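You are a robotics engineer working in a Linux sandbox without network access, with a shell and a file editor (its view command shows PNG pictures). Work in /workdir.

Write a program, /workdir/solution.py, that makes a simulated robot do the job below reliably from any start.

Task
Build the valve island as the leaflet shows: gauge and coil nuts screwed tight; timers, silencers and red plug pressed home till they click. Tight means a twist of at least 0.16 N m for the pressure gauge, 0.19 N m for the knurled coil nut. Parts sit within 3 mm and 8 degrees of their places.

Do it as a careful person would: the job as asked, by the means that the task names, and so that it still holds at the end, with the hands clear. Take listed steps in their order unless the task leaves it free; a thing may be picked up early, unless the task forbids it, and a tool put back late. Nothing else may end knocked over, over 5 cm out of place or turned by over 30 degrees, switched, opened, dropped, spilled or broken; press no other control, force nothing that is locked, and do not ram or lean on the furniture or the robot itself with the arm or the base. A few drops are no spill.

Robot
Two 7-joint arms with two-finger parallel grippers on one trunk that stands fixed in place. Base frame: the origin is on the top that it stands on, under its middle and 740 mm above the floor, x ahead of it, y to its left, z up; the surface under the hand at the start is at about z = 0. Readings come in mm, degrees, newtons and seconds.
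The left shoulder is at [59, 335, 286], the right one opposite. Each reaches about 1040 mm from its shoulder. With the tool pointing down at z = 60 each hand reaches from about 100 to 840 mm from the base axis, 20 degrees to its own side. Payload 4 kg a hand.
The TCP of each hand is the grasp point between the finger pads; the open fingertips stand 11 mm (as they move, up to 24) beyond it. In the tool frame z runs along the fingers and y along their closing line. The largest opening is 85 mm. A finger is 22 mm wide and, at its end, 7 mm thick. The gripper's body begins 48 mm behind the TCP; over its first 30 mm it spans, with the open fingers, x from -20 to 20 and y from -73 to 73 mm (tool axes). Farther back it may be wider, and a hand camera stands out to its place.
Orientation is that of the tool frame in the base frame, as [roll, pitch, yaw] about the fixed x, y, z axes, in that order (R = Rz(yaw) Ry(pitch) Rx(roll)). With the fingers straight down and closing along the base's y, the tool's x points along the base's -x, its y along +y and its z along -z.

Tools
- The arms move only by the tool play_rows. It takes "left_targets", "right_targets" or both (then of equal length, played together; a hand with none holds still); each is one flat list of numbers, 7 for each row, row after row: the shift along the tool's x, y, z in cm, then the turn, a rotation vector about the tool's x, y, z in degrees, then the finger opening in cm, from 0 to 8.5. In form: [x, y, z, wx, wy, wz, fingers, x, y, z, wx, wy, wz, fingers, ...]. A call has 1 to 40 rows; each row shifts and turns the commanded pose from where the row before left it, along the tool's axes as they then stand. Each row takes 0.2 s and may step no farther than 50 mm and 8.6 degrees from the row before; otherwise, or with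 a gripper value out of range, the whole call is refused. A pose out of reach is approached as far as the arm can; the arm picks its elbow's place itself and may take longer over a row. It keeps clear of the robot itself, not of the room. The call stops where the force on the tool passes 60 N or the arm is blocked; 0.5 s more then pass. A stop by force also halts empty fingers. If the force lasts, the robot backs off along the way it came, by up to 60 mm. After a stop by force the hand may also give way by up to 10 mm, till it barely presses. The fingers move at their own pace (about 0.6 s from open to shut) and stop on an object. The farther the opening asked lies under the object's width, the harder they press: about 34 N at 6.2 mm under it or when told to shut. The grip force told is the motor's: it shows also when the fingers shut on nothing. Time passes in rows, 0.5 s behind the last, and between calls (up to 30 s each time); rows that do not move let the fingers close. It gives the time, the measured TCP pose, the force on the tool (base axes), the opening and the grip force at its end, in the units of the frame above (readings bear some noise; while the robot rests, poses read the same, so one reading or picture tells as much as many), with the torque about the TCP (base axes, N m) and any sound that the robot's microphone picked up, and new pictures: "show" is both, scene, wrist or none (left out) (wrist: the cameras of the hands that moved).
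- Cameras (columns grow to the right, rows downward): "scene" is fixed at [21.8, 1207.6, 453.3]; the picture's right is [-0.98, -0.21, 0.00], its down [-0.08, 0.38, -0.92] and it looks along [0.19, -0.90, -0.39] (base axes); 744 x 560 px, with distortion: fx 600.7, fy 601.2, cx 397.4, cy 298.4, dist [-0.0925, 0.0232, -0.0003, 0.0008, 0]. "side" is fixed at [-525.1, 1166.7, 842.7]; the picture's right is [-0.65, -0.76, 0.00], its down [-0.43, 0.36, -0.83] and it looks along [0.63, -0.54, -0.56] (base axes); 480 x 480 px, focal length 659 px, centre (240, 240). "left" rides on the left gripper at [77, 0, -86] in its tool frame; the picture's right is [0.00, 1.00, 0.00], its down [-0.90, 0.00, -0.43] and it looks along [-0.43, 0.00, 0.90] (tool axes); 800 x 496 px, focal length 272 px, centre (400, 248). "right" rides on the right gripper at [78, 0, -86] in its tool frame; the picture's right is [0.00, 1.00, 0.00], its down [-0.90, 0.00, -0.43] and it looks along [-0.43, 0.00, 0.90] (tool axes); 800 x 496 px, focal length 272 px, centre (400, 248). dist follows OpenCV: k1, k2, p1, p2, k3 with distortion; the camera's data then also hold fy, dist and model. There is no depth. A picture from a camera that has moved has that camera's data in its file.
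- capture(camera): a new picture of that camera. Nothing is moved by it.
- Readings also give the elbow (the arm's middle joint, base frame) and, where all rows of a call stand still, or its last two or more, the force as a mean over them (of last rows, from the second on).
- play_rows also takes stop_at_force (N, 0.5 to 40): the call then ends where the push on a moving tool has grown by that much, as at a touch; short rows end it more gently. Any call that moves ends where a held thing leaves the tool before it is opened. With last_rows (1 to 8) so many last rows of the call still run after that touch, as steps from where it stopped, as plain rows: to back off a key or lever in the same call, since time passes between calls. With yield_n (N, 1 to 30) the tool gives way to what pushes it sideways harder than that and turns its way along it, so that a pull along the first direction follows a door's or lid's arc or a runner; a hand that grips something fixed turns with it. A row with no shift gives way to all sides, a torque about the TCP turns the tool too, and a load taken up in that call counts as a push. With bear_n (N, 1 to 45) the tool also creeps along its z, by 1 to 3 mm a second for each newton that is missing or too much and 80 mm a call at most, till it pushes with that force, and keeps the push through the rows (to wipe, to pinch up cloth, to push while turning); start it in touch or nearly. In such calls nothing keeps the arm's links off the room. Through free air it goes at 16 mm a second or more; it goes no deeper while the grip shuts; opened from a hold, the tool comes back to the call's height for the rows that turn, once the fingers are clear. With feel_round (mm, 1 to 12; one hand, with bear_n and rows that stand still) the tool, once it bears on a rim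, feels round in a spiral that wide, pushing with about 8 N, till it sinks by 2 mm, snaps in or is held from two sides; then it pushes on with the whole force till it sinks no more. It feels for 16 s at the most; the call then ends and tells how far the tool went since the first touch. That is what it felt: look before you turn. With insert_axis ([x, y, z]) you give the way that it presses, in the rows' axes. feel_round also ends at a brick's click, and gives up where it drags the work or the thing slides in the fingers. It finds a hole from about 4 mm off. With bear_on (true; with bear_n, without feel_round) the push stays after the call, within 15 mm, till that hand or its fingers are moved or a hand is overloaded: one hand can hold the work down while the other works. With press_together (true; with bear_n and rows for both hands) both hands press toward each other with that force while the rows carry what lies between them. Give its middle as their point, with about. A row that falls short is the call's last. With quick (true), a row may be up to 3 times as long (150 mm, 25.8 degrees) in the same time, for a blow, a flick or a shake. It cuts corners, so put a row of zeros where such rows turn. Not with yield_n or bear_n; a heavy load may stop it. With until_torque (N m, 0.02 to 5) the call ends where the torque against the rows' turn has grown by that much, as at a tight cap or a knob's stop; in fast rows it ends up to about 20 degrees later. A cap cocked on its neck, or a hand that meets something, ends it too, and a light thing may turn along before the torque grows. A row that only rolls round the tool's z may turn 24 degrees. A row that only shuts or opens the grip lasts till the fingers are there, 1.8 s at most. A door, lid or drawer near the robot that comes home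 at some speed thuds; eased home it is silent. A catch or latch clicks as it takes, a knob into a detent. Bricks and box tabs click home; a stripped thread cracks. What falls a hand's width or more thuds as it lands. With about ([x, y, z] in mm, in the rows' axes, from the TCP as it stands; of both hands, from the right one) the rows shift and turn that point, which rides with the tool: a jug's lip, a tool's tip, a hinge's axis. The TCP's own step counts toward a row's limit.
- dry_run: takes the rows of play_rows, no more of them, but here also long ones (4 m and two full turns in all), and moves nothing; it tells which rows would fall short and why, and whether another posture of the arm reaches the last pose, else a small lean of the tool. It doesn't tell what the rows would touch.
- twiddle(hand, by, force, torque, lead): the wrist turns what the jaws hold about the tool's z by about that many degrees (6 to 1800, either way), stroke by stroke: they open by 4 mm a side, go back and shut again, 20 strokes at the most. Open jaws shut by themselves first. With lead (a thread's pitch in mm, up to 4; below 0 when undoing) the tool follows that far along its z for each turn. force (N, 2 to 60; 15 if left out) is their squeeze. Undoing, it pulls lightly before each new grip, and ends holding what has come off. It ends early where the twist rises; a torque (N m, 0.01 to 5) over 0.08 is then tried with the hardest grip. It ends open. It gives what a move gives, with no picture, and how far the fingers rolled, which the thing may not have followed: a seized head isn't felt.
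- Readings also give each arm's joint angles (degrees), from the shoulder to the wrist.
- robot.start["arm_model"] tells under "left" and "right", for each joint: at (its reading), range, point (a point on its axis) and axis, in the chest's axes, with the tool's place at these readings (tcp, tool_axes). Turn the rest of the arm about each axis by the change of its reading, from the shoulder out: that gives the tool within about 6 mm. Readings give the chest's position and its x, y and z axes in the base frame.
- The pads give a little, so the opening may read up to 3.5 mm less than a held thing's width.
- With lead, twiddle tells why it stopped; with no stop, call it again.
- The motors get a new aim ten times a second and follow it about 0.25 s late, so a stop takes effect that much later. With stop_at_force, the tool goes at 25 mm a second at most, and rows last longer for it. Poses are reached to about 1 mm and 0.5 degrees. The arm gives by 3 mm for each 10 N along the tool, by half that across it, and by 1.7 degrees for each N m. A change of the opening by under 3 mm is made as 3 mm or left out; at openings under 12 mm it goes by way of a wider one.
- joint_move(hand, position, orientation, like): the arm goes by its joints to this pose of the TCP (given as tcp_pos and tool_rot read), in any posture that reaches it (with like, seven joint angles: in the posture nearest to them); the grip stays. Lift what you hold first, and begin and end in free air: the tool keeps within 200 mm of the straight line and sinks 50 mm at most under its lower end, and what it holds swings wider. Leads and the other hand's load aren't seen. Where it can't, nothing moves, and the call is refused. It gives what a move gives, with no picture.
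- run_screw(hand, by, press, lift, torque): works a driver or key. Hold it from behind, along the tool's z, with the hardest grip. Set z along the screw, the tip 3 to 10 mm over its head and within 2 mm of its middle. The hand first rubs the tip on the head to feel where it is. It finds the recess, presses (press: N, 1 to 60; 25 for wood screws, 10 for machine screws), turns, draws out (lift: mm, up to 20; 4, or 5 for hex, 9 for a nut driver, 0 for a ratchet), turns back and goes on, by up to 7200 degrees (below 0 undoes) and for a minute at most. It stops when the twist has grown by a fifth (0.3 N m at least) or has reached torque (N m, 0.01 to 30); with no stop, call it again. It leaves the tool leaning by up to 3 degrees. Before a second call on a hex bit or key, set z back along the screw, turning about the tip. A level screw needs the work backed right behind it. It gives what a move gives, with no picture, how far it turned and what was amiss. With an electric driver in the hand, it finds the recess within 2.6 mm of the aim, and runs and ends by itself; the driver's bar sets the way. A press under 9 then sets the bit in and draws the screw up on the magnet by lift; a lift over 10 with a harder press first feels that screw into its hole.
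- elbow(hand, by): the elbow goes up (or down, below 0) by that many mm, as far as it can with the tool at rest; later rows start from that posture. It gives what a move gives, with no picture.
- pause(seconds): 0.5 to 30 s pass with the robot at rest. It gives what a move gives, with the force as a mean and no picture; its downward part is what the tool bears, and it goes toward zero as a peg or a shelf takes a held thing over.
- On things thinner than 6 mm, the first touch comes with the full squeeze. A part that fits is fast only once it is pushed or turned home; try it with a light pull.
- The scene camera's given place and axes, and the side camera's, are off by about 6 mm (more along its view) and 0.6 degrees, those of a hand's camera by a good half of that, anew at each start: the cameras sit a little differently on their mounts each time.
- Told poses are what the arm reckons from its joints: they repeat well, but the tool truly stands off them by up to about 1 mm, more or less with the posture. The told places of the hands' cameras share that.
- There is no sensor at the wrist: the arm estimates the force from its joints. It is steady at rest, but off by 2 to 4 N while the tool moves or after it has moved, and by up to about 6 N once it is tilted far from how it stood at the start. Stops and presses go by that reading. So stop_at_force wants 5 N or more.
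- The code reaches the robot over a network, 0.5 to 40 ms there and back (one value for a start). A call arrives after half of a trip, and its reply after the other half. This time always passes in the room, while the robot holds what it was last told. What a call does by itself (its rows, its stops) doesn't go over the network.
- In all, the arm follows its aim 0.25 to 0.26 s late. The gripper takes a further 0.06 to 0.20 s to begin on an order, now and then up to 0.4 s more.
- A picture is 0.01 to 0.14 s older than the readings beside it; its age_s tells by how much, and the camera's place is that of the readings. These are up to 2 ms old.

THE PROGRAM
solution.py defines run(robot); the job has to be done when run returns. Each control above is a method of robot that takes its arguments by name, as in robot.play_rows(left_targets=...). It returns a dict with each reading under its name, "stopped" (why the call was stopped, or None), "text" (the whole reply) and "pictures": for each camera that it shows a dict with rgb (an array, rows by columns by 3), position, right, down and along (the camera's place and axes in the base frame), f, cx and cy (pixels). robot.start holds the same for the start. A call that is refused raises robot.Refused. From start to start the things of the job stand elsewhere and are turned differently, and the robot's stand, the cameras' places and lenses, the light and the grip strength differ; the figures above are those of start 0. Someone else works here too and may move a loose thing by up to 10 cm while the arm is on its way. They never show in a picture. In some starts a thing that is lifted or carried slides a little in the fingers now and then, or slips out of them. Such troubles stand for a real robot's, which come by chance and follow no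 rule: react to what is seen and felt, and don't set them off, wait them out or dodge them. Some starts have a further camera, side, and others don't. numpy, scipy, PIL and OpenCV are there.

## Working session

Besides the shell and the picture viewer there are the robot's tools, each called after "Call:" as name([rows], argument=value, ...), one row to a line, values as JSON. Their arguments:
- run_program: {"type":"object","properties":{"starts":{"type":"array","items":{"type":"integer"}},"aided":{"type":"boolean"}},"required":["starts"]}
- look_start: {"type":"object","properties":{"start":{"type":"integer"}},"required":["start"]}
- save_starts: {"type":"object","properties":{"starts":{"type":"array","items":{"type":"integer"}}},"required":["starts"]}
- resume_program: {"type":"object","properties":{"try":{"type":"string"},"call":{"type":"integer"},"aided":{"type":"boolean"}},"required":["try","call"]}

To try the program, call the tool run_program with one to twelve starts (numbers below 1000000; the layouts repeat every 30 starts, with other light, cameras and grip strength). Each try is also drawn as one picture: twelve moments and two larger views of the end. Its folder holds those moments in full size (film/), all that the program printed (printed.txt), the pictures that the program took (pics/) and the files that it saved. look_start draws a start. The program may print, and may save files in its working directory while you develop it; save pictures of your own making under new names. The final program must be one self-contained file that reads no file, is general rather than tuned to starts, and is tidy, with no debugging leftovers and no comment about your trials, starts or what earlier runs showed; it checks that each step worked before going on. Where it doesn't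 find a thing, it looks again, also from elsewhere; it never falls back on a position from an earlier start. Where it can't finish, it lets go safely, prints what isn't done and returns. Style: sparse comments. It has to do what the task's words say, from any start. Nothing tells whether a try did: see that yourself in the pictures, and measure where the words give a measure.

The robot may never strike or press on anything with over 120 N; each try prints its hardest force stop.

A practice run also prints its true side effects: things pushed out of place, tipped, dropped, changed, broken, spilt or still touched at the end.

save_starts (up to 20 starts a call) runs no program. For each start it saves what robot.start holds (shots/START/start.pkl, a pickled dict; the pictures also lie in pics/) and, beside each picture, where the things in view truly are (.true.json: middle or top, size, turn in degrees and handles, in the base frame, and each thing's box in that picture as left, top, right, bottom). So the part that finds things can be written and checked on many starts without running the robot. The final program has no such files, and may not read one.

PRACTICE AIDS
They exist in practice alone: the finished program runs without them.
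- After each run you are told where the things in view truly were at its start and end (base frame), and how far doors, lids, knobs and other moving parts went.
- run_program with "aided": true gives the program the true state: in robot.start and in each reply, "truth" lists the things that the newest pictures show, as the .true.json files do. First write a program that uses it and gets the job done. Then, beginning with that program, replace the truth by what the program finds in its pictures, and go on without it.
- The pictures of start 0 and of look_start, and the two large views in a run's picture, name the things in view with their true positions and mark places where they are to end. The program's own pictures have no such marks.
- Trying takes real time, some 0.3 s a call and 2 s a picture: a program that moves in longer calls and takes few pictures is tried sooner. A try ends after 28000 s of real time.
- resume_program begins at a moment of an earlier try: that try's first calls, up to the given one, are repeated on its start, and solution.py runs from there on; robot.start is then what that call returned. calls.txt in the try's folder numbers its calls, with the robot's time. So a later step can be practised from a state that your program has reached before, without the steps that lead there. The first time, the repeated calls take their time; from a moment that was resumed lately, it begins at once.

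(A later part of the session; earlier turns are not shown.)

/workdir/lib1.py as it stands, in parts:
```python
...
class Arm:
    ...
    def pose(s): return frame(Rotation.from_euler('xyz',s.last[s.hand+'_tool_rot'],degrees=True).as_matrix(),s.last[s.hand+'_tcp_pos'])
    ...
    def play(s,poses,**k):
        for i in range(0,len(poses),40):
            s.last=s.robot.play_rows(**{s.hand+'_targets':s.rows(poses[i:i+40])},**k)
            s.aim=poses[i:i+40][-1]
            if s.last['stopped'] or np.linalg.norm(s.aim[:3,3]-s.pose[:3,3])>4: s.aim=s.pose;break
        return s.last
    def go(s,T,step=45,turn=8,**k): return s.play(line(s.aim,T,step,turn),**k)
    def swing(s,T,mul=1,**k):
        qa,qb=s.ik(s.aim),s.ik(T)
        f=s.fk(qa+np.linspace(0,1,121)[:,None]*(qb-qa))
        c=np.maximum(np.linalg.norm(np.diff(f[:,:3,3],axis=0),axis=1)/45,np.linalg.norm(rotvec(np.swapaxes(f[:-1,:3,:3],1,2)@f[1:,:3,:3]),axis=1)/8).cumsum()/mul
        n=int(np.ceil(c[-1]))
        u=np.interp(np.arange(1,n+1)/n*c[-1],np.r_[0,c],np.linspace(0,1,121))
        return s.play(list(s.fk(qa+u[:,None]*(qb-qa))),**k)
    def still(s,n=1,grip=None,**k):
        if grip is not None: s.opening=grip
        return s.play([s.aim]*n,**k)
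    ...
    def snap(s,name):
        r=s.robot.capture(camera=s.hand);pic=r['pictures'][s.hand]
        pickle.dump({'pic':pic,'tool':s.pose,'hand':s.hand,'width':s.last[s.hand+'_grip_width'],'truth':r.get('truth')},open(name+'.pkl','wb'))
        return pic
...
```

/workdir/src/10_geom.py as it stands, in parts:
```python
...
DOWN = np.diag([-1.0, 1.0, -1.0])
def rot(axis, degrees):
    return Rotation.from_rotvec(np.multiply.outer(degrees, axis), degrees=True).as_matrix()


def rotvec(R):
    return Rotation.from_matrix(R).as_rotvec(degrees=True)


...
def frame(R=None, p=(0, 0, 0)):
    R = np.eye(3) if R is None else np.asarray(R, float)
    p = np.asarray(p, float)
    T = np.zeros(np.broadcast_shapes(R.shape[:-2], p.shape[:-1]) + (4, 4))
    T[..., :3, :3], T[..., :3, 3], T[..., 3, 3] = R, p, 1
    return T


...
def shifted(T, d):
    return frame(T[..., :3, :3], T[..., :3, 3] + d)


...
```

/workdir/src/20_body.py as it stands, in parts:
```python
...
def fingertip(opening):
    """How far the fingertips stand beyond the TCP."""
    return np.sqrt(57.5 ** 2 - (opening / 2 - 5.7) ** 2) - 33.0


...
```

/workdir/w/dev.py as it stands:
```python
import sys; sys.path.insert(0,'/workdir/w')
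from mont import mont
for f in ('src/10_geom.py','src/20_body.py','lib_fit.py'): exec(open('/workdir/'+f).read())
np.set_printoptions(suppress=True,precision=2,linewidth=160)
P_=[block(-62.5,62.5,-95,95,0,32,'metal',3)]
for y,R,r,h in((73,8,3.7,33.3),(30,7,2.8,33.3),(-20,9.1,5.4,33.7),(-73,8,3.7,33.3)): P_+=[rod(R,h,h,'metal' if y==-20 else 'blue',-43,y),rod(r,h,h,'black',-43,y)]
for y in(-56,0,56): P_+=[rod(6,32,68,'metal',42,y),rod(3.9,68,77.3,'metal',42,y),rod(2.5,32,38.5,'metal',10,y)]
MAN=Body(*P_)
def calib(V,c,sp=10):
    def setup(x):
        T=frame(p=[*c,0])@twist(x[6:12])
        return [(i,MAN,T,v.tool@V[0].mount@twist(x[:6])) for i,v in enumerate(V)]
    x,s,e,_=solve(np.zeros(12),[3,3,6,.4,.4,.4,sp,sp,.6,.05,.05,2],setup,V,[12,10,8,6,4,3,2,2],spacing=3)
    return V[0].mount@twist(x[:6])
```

View /workdir/w/a.png

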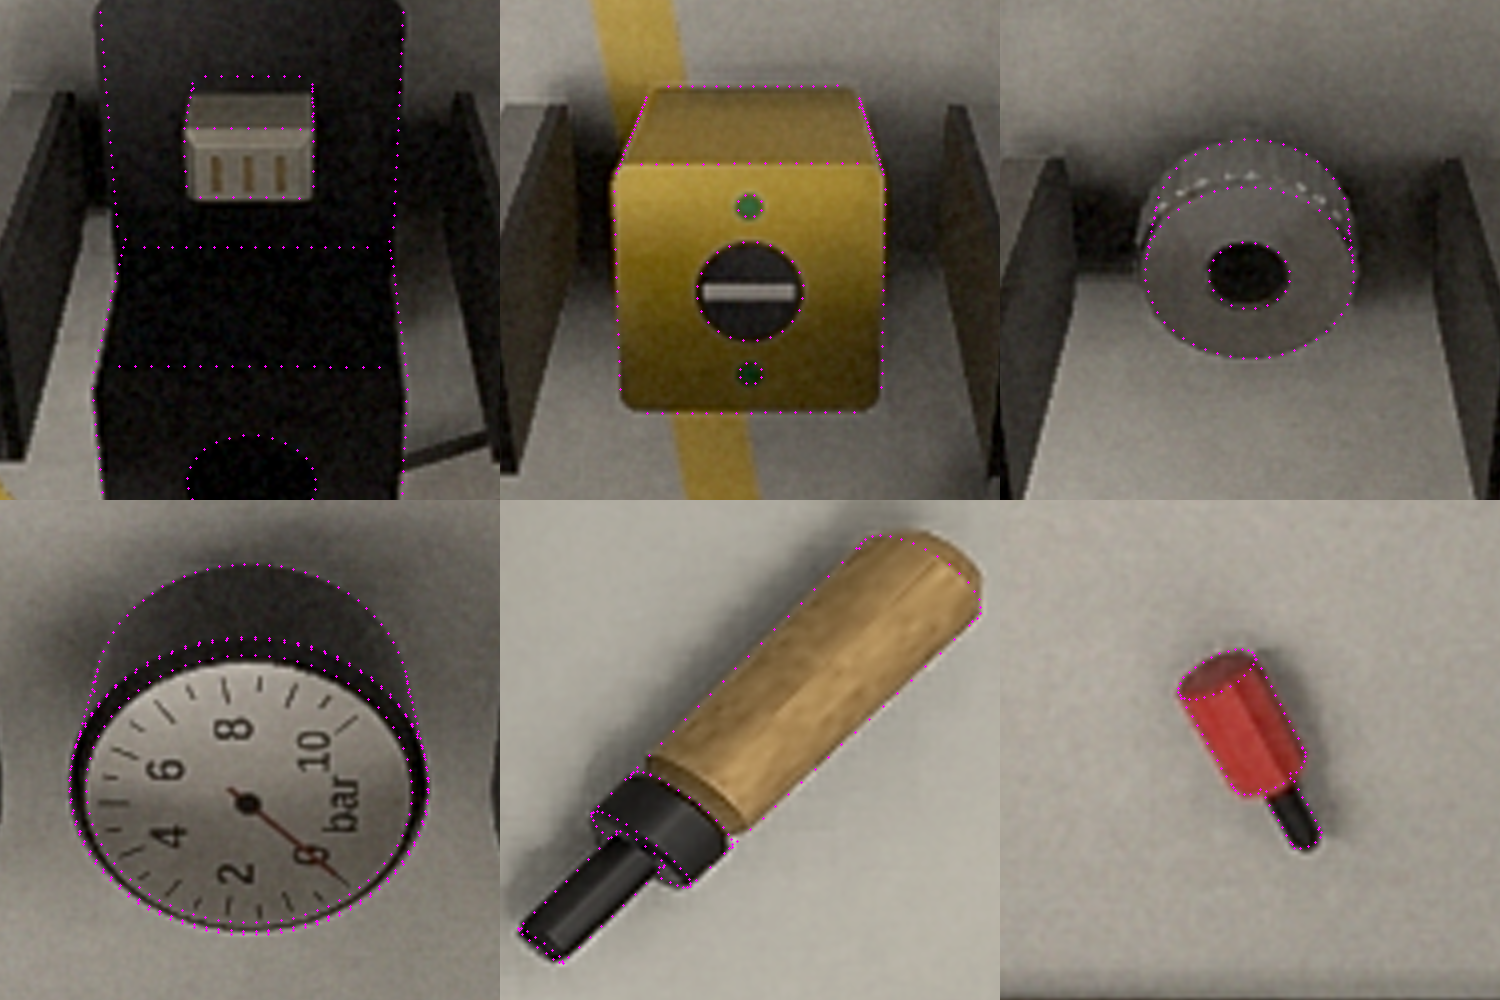

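View /workdir/w/b.png

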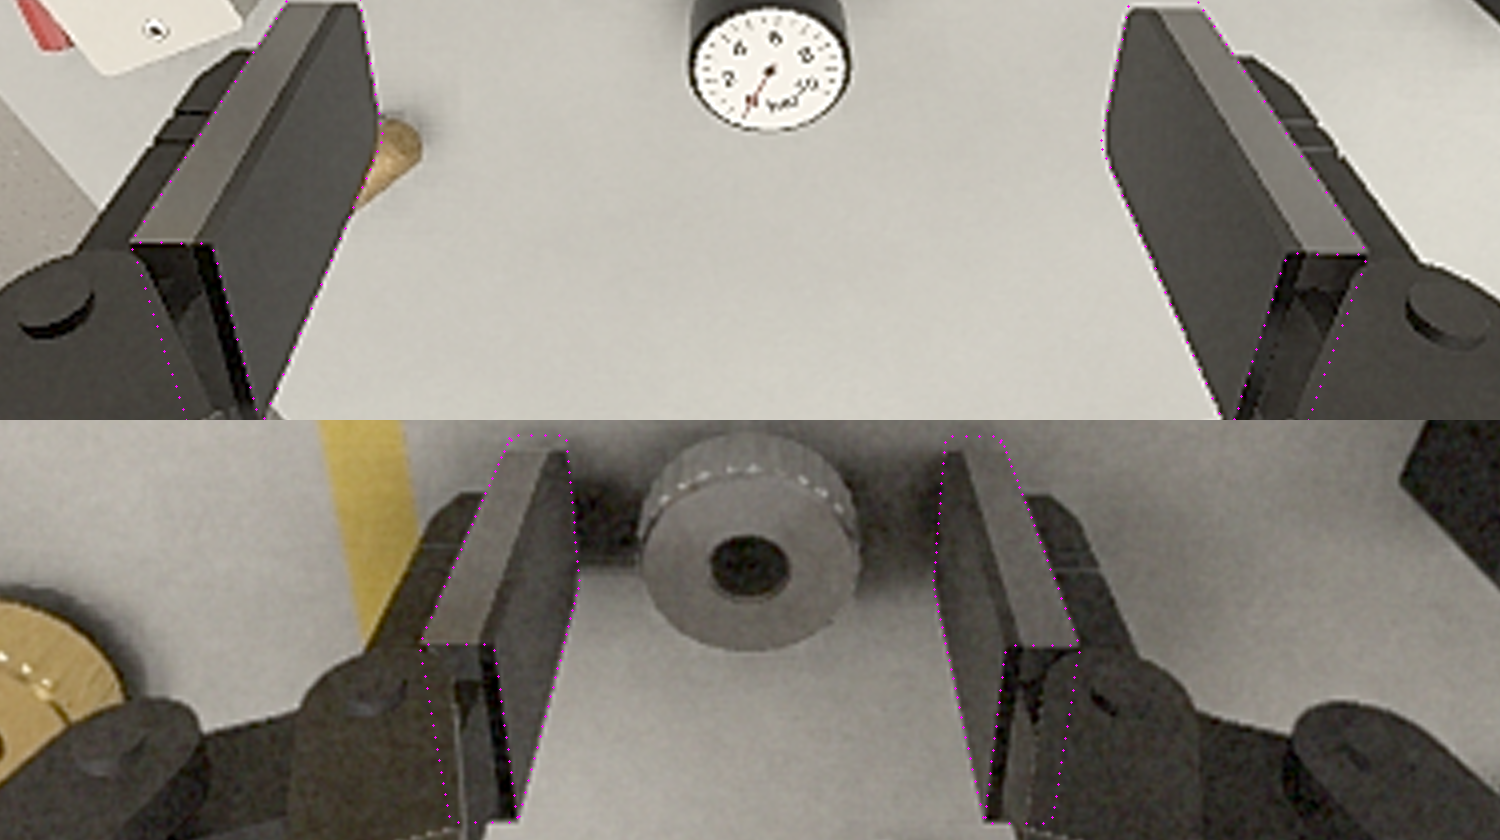

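```bash
cd /workdir
cat > lib2.py <<'E'
LOG=open('log.txt','w')
def log(*a): print(*a,file=LOG,flush=True)
class A2(Arm):
    def __init__(s,robot,hand='left'):
        s.robot=robot;s.hand=hand;s.last=robot.start;s.opening=85.
        s.shoulder=np.array([60,330 if hand=='left' else -330,285.8]);s.L=(420.8,314.3,309.5);s.sign=1 if hand=='left' else -1
        s.aim=s.pose
    def show(s,tag=''):
        l=s.last;h=s.hand;E=s.pose[:3,3]-s.aim[:3,3]
        extra=[x for x in l['text'].split('\n') if not x.startswith(('left','right','chest','t:','truth'))]
        log(tag,'t',l['t'],'p',l[h+'_tcp_pos'],'yaw',l[h+'_tool_rot'][2],'F',l[h+'_force'],'T',l[h+'_wrist_torque'],'w',l[h+'_grip_width'],'q7',l[h+'_joint angles'][6],extra or '')
    def settle(s,T,tol=.35):
        for i in range(3):
            e=T[:3,3]-s.pose[:3,3]
            if np.linalg.norm(e[:2])<tol: break
            s.go(shifted(s.aim,e*[1,1,0]))
    def top(s,p,a7,tilt=0):
        az=np.degrees(np.arctan2(p[1]-s.shoulder[1],p[0]-s.shoulder[0]))
        return frame(rot(Z,az+180-a7)@DOWN,p)
    def up(s,z=170): s.go(shifted(s.aim,[0,0,z-s.aim[2,3]]))
    def call(s,name,**k):
        s.last=getattr(s.robot,name)(hand=s.hand,**k);s.aim=s.pose;s.show(name+str(k))
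    def pick(s,T,op):
        s.opening=op;s.swing(shifted(T,[0,0,170-T[2,3]]));s.go(shifted(T,[0,0,25]));s.go(T,step=10);s.still(1,grip=0);s.show('grip');s.up()
E
cat > exp4.py <<'E'
def run(robot):
    a=A2(robot)
    a.pick(a.top([143,611,44],-60),60)
    P=a.top([217,545,44+33.7+3],-60)
    a.swing(shifted(P,[0,0,90]));a.go(P,step=20);a.settle(P);a.show('hover');a.snap('hover')
    a.go(shifted(a.aim,[0,0,-14]),step=1.5,stop_at_force=6);a.show('touch');a.snap('touch')
    a.still(2);a.show('still')
    for i in range(8):
        a.call('twiddle',by=360,lead=1.0,torque=0.2)
        if 'tight' in a.last['text'] or a.last['stopped']: break
    a.snap('end')
E
cat src/10_geom.py lib1.py lib2.py exp4.py > solution.py
```

```text
(no output)
```

Call:
run_program(starts=[2])

```text
start 2: the program ran to its end; ended at 113 s after 18 calls; force stops 0; side effects: none; picture: runs/007_start2/film.png
truly, at the start (base frame, mm): black solenoid coil middle [264.0, 320.0, 18.0], turned -18.0 degrees; black solenoid coil middle [424.0, 329.0, 18.0], turned 3.0 degrees; black solenoid coil middle [401.0, 621.0, 18.0], turned 132.0 degrees; bronze silencer middle [336.0, 785.0, 8.0], turned 168.0 degrees; bronze silencer middle [412.0, 447.0, 8.0], turned 33.0 degrees; red blanking plug middle [478.0, 635.0, 7.0], turned 121.0 degrees; pressure gauge middle [143.0, 611.0, 19.0], turned 119.0 degrees; knurled coil nut middle [392.0, 410.0, 7.0], turned 102.0 degrees; yellow cycle timer middle [187.0, 689.0, 15.0], turned 18.0 degrees; knurled coil nut middle [294.0, 403.0, 7.0], turned -110.0 degrees; yellow cycle timer middle [385.0, 541.0, 15.0], turned 175.0 degrees; knurled coil nut middle [114.0, 504.0, 7.0], turned -122.0 degrees; yellow cycle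 timer middle [218.0, 396.0, 15.0], turned -40.0 degrees; large red gauge cup middle [392.0, 116.0, 38.0], turned -90.0 degrees; grey console deck middle [393.0, -40.0, 5.0], turned -90.0 degrees; leaflet middle [614.0, -40.0, 133.0], turned -90.0 degrees
truly, at the end (base frame, mm): black solenoid coil middle [264.0, 320.0, 18.0], turned -18.0 degrees; black solenoid coil middle [424.0, 329.0, 18.0], turned 3.0 degrees; black solenoid coil middle [401.0, 621.0, 18.0], turned 132.0 degrees; bronze silencer middle [336.0, 785.0, 8.0], turned 168.0 degrees; bronze silencer middle [412.0, 447.0, 8.0], turned 33.0 degrees; red blanking plug middle [478.0, 635.0, 7.0], turned 121.0 degrees; pressure gauge middle [217.0, 545.0, 45.0], turned 109.0 degrees; knurled coil nut middle [392.0, 410.0, 7.0], turned 102.0 degrees; yellow cycle timer middle [187.0, 689.0, 15.0], turned 18.0 degrees; knurled coil nut middle [294.0, 403.0, 7.0], turned -110.0 degrees; yellow cycle timer middle [385.0, 541.0, 15.0], turned 175.0 degrees; knurled coil nut middle [114.0, 504.0, 7.0], turned -122.0 degrees; yellow cycle timer middle [218.0, 396.0, 15.0], turned -40.0 degrees; large red gauge cup middle [392.0, 116.0, 38.0], turned -90.0 degrees; grey console deck middle [393.0, -40.0, 5.0], turned -90.0 degrees; blue riser middle [215.0, 218.0, 32.0], turned -90.0 degrees
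```

```bash
cd /workdir; d=$(ls -d runs/* | tail -1); cat $d/log.txt; cat $d/calls.txt | tr '\n' ';'
```

```text
grip t 6.2 p [142.3, 610.7, 44.3] yaw 133.5 F [-0.8, 2.0, 2.7] T [-0.23, -0.4, 0.13] w 39.6 q7 -53.7 
hover t 13.7 p [217.3, 545.8, 80.8] yaw 114.0 F [-1.3, 2.3, -0.1] T [-0.42, -0.39, 0.09] w 39.6 q7 -61.2 
touch t 15.9 p [217.0, 545.4, 73.2] yaw 114.0 F [-0.8, 3.0, 2.3] T [-0.29, -0.29, 0.15] w 39.6 q7 -61.0 ["stopped in row 8 (left hand): the force on the tool changed by as much as was asked; the commanded pose now lies on the row's line, as far along as the tool got"]
still t 16.9 p [217.0, 545.4, 73.2] yaw 114.0 F [-0.7, 3.1, 2.2] T [-0.29, -0.28, 0.14] w 39.6 q7 -61.1 
twiddle{'by': 360, 'lead': 1.0, 'torque': 0.2} t 39.5 p [217.2, 545.1, 72.4] yaw -66.1 F [-1.4, 2.2, 0.6] T [-0.38, -0.28, 0.02] w 58.3 q7 76.5 ['fingers rolled: 360.0', 'strokes: 3']
twiddle{'by': 360, 'lead': 1.0, 'torque': 0.2} t 72.2 p [217.3, 545.1, 71.7] yaw -66.2 F [1.6, 2.3, -0.1] T [-0.36, 0.09, 0.25] w 58.3 q7 82.3 ['fingers rolled: 360.0', 'strokes: 4']
twiddle{'by': 360, 'lead': 1.0, 'torque': 0.2} t 113.2 p [217.6, 545.1, 70.7] yaw 2.2 F [-1.8, 1.3, 0.9] T [-0.34, -0.22, 0.02] w 58.3 q7 38.1 ['fingers rolled: 327.0', 'strokes: 5', 'stopped: the twist at the wrist rose to the torque asked for']
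1 1.9 s play_rows;2 3.0 s play_rows;3 4.2 s play_rows;4 6.2 s play_rows;5 7.3 s play_rows;6 9.2 s play_rows;7 10.8 s play_rows;8 12.2 s play_rows;9 13.0 s play_rows;10 13.7 s play_rows;11 13.8 s capture;12 15.9 s play_rows;13 16.0 s capture;14 16.9 s play_rows;15 39.5 s twiddle;16 72.2 s twiddle;17 113.2 s twiddle;18 113.2 s capture;
```

```bash
cd /workdir; cat > exp5.py <<'E'
def run(robot):
    a=A2(robot);a.opening=48
    def roll(d,step=24,dz=0,**k):
        n=int(np.ceil(abs(d)/step));A=a.aim
        a.play([A@frame(rot(Z,d*i/n),[0,0,dz*i/n]) for i in range(1,n+1)],**k)
        a.show('roll %s %s'%(d,k));log('    yaw err',rotvec(a.aim[:3,:3].T@a.pose[:3,:3]).round(1))
    roll(-240);a.still(1,grip=0);a.show('grip')
    roll(120,dz=.3,until_torque=.2);roll(120,dz=.3,until_torque=.2)
    for i in range(8):
        roll(6,step=6)
    a.still(1,grip=48);roll(-160);a.still(1,grip=0)
    for i in range(26):
        roll(5,step=5)
E
cat src/10_geom.py lib1.py lib2.py exp5.py > solution.py
```

```text
(no output)
```

Call:
resume_program(try="runs/007_start2", call=16, aided=true)

```text
start 2: the program ran to its end; ended at 111 s after 41 calls; force stops 0; side effects: vi gauge is still touched; picture: runs/008_start2/film.png
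truly, at the start (base frame, mm): black solenoid coil middle [264.0, 320.0, 18.0], turned -18.0 degrees; black solenoid coil middle [424.0, 329.0, 18.0], turned 3.0 degrees; black solenoid coil middle [401.0, 621.0, 18.0], turned 132.0 degrees; bronze silencer middle [336.0, 785.0, 8.0], turned 168.0 degrees; bronze silencer middle [412.0, 447.0, 8.0], turned 33.0 degrees; red blanking plug middle [478.0, 635.0, 7.0], turned 121.0 degrees; pressure gauge middle [143.0, 611.0, 19.0], turned 119.0 degrees; knurled coil nut middle [392.0, 410.0, 7.0], turned 102.0 degrees; yellow cycle timer middle [187.0, 689.0, 15.0], turned 18.0 degrees; knurled coil nut middle [294.0, 403.0, 7.0], turned -110.0 degrees; yellow cycle timer middle [385.0, 541.0, 15.0], turned 175.0 degrees; knurled coil nut middle [114.0, 504.0, 7.0], turned -122.0 degrees; yellow cycle timer middle [218.0, 396.0, 15.0], turned -40.0 degrees; large red gauge cup middle [392.0, 116.0, 38.0], turned -90.0 degrees; grey console deck middle [393.0, -40.0, 5.0], turned -90.0 degrees; leaflet middle [614.0, -40.0, 133.0], turned -90.0 degrees
truly, at the end (base frame, mm): black solenoid coil middle [264.0, 320.0, 18.0], turned -18.0 degrees; black solenoid coil middle [424.0, 329.0, 18.0], turned 3.0 degrees; black solenoid coil middle [401.0, 621.0, 18.0], turned 132.0 degrees; bronze silencer middle [336.0, 785.0, 8.0], turned 168.0 degrees; bronze silencer middle [412.0, 447.0, 8.0], turned 33.0 degrees; red blanking plug middle [478.0, 635.0, 7.0], turned 121.0 degrees; pressure gauge middle [217.0, 545.0, 45.0], turned 102.0 degrees; knurled coil nut middle [392.0, 410.0, 7.0], turned 102.0 degrees; yellow cycle timer middle [187.0, 689.0, 15.0], turned 18.0 degrees; knurled coil nut middle [294.0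, 403.0, 7.0], turned -110.0 degrees; yellow cycle timer middle [385.0, 541.0, 15.0], turned 175.0 degrees; knurled coil nut middle [114.0, 504.0, 7.0], turned -122.0 degrees; yellow cycle timer middle [218.0, 396.0, 15.0], turned -40.0 degrees; large red gauge cup middle [392.0, 116.0, 38.0], turned -90.0 degrees; grey console deck middle [393.0, -40.0, 5.0], turned -90.0 degrees; blue riser middle [215.0, 218.0, 32.0], turned -90.0 degrees
```

```bash
cd /workdir; d=$(ls -d runs/* | tail -1); paste - - < <(grep -v ^grip $d/log.txt) | sed 's/F \[[^]]*\]//; s/  */ /g'
```

```text
roll -240 {} t 75.8 p [217.5, 544.4, 71.5] yaw 174.1 T [-0.27, -0.41, 0.03] w 48.4 q7 -79.0 	 yaw err [ 0. -0.2 -0.3]
roll 120 {'until_torque': 0.2} t 79.4 p [217.4, 544.7, 71.3] yaw 113.3 T [-0.31, -0.34, 0.14] w 39.6 q7 -51.4 ['stopped in row 3 (left hand): the torque grew by the amount asked; the commanded pose is now the measured one']	 yaw err [0. 0. 0.]
roll 120 {'until_torque': 0.2} t 81.4 p [217.3, 544.9, 71.0] yaw -6.7 T [-0.25, -0.18, -0.04] w 39.6 q7 30.1 	 yaw err [-0.3 0. -0. ]
roll 6 {} t 82.1 p [217.4, 544.8, 71.0] yaw -12.6 T [-0.29, -0.25, -0.2] w 39.6 q7 34.1 	 yaw err [-0.2 -0. -0.1]
roll 6 {} t 82.9 p [217.3, 544.9, 71.0] yaw -18.8 T [-0.08, -0.4, 0.05] w 39.6 q7 37.4 	 yaw err [-0.2 -0. 0.1]
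roll 6 {} t 83.6 p [217.3, 544.9, 71.0] yaw -24.6 T [-0.63, -0.32, 0.01] w 39.6 q7 41.6 	 yaw err [-0.1 0. -0.1]
roll 6 {} t 84.3 p [217.1, 544.9, 71.0] yaw -30.7 T [-0.53, -0.27, 0.05] w 39.6 q7 46.0 	 yaw err [-0.2 0.1 0. ]
roll 6 {} t 85.1 p [217.1, 544.9, 71.0] yaw -36.6 T [-0.22, -0.09, 0.1] w 39.6 q7 50.3 	 yaw err [-0.2 0.1 -0.1]
roll 6 {} t 85.8 p [217.1, 544.9, 71.0] yaw -42.7 T [-0.72, -0.26, -0.09] w 39.6 q7 54.8 	 yaw err [-0.2 0.1 -0. ]
roll 6 {} t 86.5 p [217.1, 544.9, 71.0] yaw -48.8 T [-0.3, -0.37, 0.01] w 39.6 q7 59.2 	 yaw err [-0. 0.1 0.1]
roll 6 {} t 87.3 p [217.1, 544.9, 71.0] yaw -54.6 T [-0.39, -0.21, 0.13] w 39.6 q7 63.6 	 yaw err [ 0. 0.2 -0.1]
roll -160 {} t 90.7 p [217.3, 544.8, 71.2] yaw 105.3 T [-0.13, 0.04, -0.02] w 48.4 q7 -41.2 	 yaw err [-0.1 -0.1 -0. ]
roll 5 {} t 93.1 p [217.2, 544.7, 71.2] yaw 100.5 T [-0.42, 0.16, -0.03] w 39.6 q7 -37.8 	 yaw err [-0.1 -0.1 -0.2]
roll 5 {} t 93.8 p [217.2, 544.7, 71.2] yaw 95.4 T [-0.51, -0.12, 0.24] w 39.6 q7 -34.2 	 yaw err [-0.1 -0.1 -0.1]
roll 5 {} t 94.5 p [217.1, 544.7, 71.2] yaw 90.6 T [0.1, -0.09, 0.11] w 39.6 q7 -30.8 	 yaw err [-0.2 -0.1 -0.3]
roll 5 {} t 95.3 p [217.1, 544.7, 71.2] yaw 85.2 T [-0.12, 0.07, 0.05] w 39.6 q7 -27.1 	 yaw err [-0.2 -0.1 0.1]
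roll 5 {} t 96.0 p [217.1, 544.7, 71.2] yaw 80.5 T [-0.43, 0.1, 0.05] w 39.6 q7 -23.8 	 yaw err [-0.2 -0.1 -0.2]
roll 5 {} t 96.8 p [217.1, 544.7, 71.2] yaw 75.1 T [-0.29, -0.15, 0.07] w 39.6 q7 -20.0 	 yaw err [-0.3 -0.1 0.2]
roll 5 {} t 97.5 p [217.0, 544.7, 71.2] yaw 70.2 T [-0.36, -0.38, 0.14] w 39.6 q7 -16.5 	 yaw err [-0.3 -0.1 0.1]
roll 5 {} t 98.2 p [217.0, 544.6, 71.2] yaw 65.4 T [-0.45, -0.44, 0.13] w 39.6 q7 -13.4 	 yaw err [-0.2 -0. -0.1]
roll 5 {} t 99.0 p [217.1, 544.7, 71.1] yaw 60.5 T [-0.01, -0.81, 0.0] w 39.6 q7 -10.0 	 yaw err [-0.3 -0.2 -0.2]
roll 5 {} t 99.7 p [217.0, 544.7, 71.1] yaw 55.4 T [-0.26, -0.2, 0.11] w 39.6 q7 -6.5 	 yaw err [-0.3 0. -0.1]
roll 5 {} t 100.4 p [217.0, 544.7, 71.1] yaw 50.4 T [-0.53, -0.2, 0.16] w 39.6 q7 -2.9 	 yaw err [-0.3 0. -0.1]
roll 5 {} t 101.2 p [217.0, 544.7, 71.1] yaw 45.2 T [-0.37, -0.13, 0.08] w 39.6 q7 0.6 	 yaw err [-0.3 0.1 0.1]
roll 5 {} t 101.9 p [217.0, 544.7, 71.1] yaw 40.3 T [-0.35, -0.17, 0.07] w 39.6 q7 1.4 	 yaw err [-0.3 0.1 -0. ]
roll 5 {} t 102.6 p [217.0, 544.7, 71.1] yaw 35.4 T [-0.23, -0.42, 0.14] w 39.6 q7 4.8 	 yaw err [-0.2 0.1 -0.1]
roll 5 {} t 103.3 p [216.9, 544.7, 71.0] yaw 30.4 T [-0.47, -0.36, 0.02] w 39.6 q7 8.3 	 yaw err [-0.3 0.2 -0.1]
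roll 5 {} t 104.1 p [216.9, 544.8, 71.0] yaw 25.4 T [-0.47, -0.21, 0.15] w 39.6 q7 11.8 	 yaw err [-0.3 0.2 -0.1]
roll 5 {} t 104.8 p [217.0, 544.8, 71.0] yaw 20.4 T [-0.39, 0.05, 0.04] w 39.6 q7 15.0 	 yaw err [-0.2 -0.1 -0.1]
roll 5 {} t 105.5 p [217.0, 544.8, 71.0] yaw 15.2 T [-0.21, -0.18, 0.07] w 39.6 q7 18.6 	 yaw err [-0.2 -0. 0.1]
roll 5 {} t 106.3 p [217.0, 544.8, 71.0] yaw 10.4 T [-0.01, -0.16, 0.12] w 39.6 q7 22.1 	 yaw err [-0.2 -0. -0.1]
roll 5 {} t 107.0 p [217.0, 544.9, 71.0] yaw 5.3 T [-0.29, -0.3, 0.0] w 39.6 q7 25.6 	 yaw err [-0.2 0. -0. ]
roll 5 {} t 107.7 p [217.0, 544.9, 71.0] yaw 0.5 T [-0.2, 0.02, -0.05] w 39.6 q7 28.9 	 yaw err [-0.2 0.1 -0.2]
roll 5 {} t 108.5 p [217.0, 544.9, 70.9] yaw -4.3 T [-0.16, -0.27, 0.13] w 39.6 q7 32.3 	 yaw err [-0.2 0.1 -0.4]
roll 5 {} t 109.2 p [217.0, 544.9, 70.9] yaw -9.6 T [-0.38, 0.0, 0.31] w 39.6 q7 36.1 	 yaw err [-0.2 0.1 -0.1]
roll 5 {} t 109.9 p [217.0, 544.9, 70.9] yaw -14.4 T [-0.29, -0.35, 0.4] w 39.6 q7 39.3 	 yaw err [-0.2 0.1 -0.3]
roll 5 {} t 110.7 p [217.0, 544.9, 70.9] yaw -19.0 T [-0.34, -0.3, 0.39] w 39.6 q7 42.6 	 yaw err [-0.2 0.1 -0.7]
roll 5 {} t 111.4 p [217.0, 544.9, 70.9] yaw -24.2 T [-0.34, -0.08, 0.33] w 39.6 q7 46.3 	 yaw err [-0.2 0.1 -0.5]
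```

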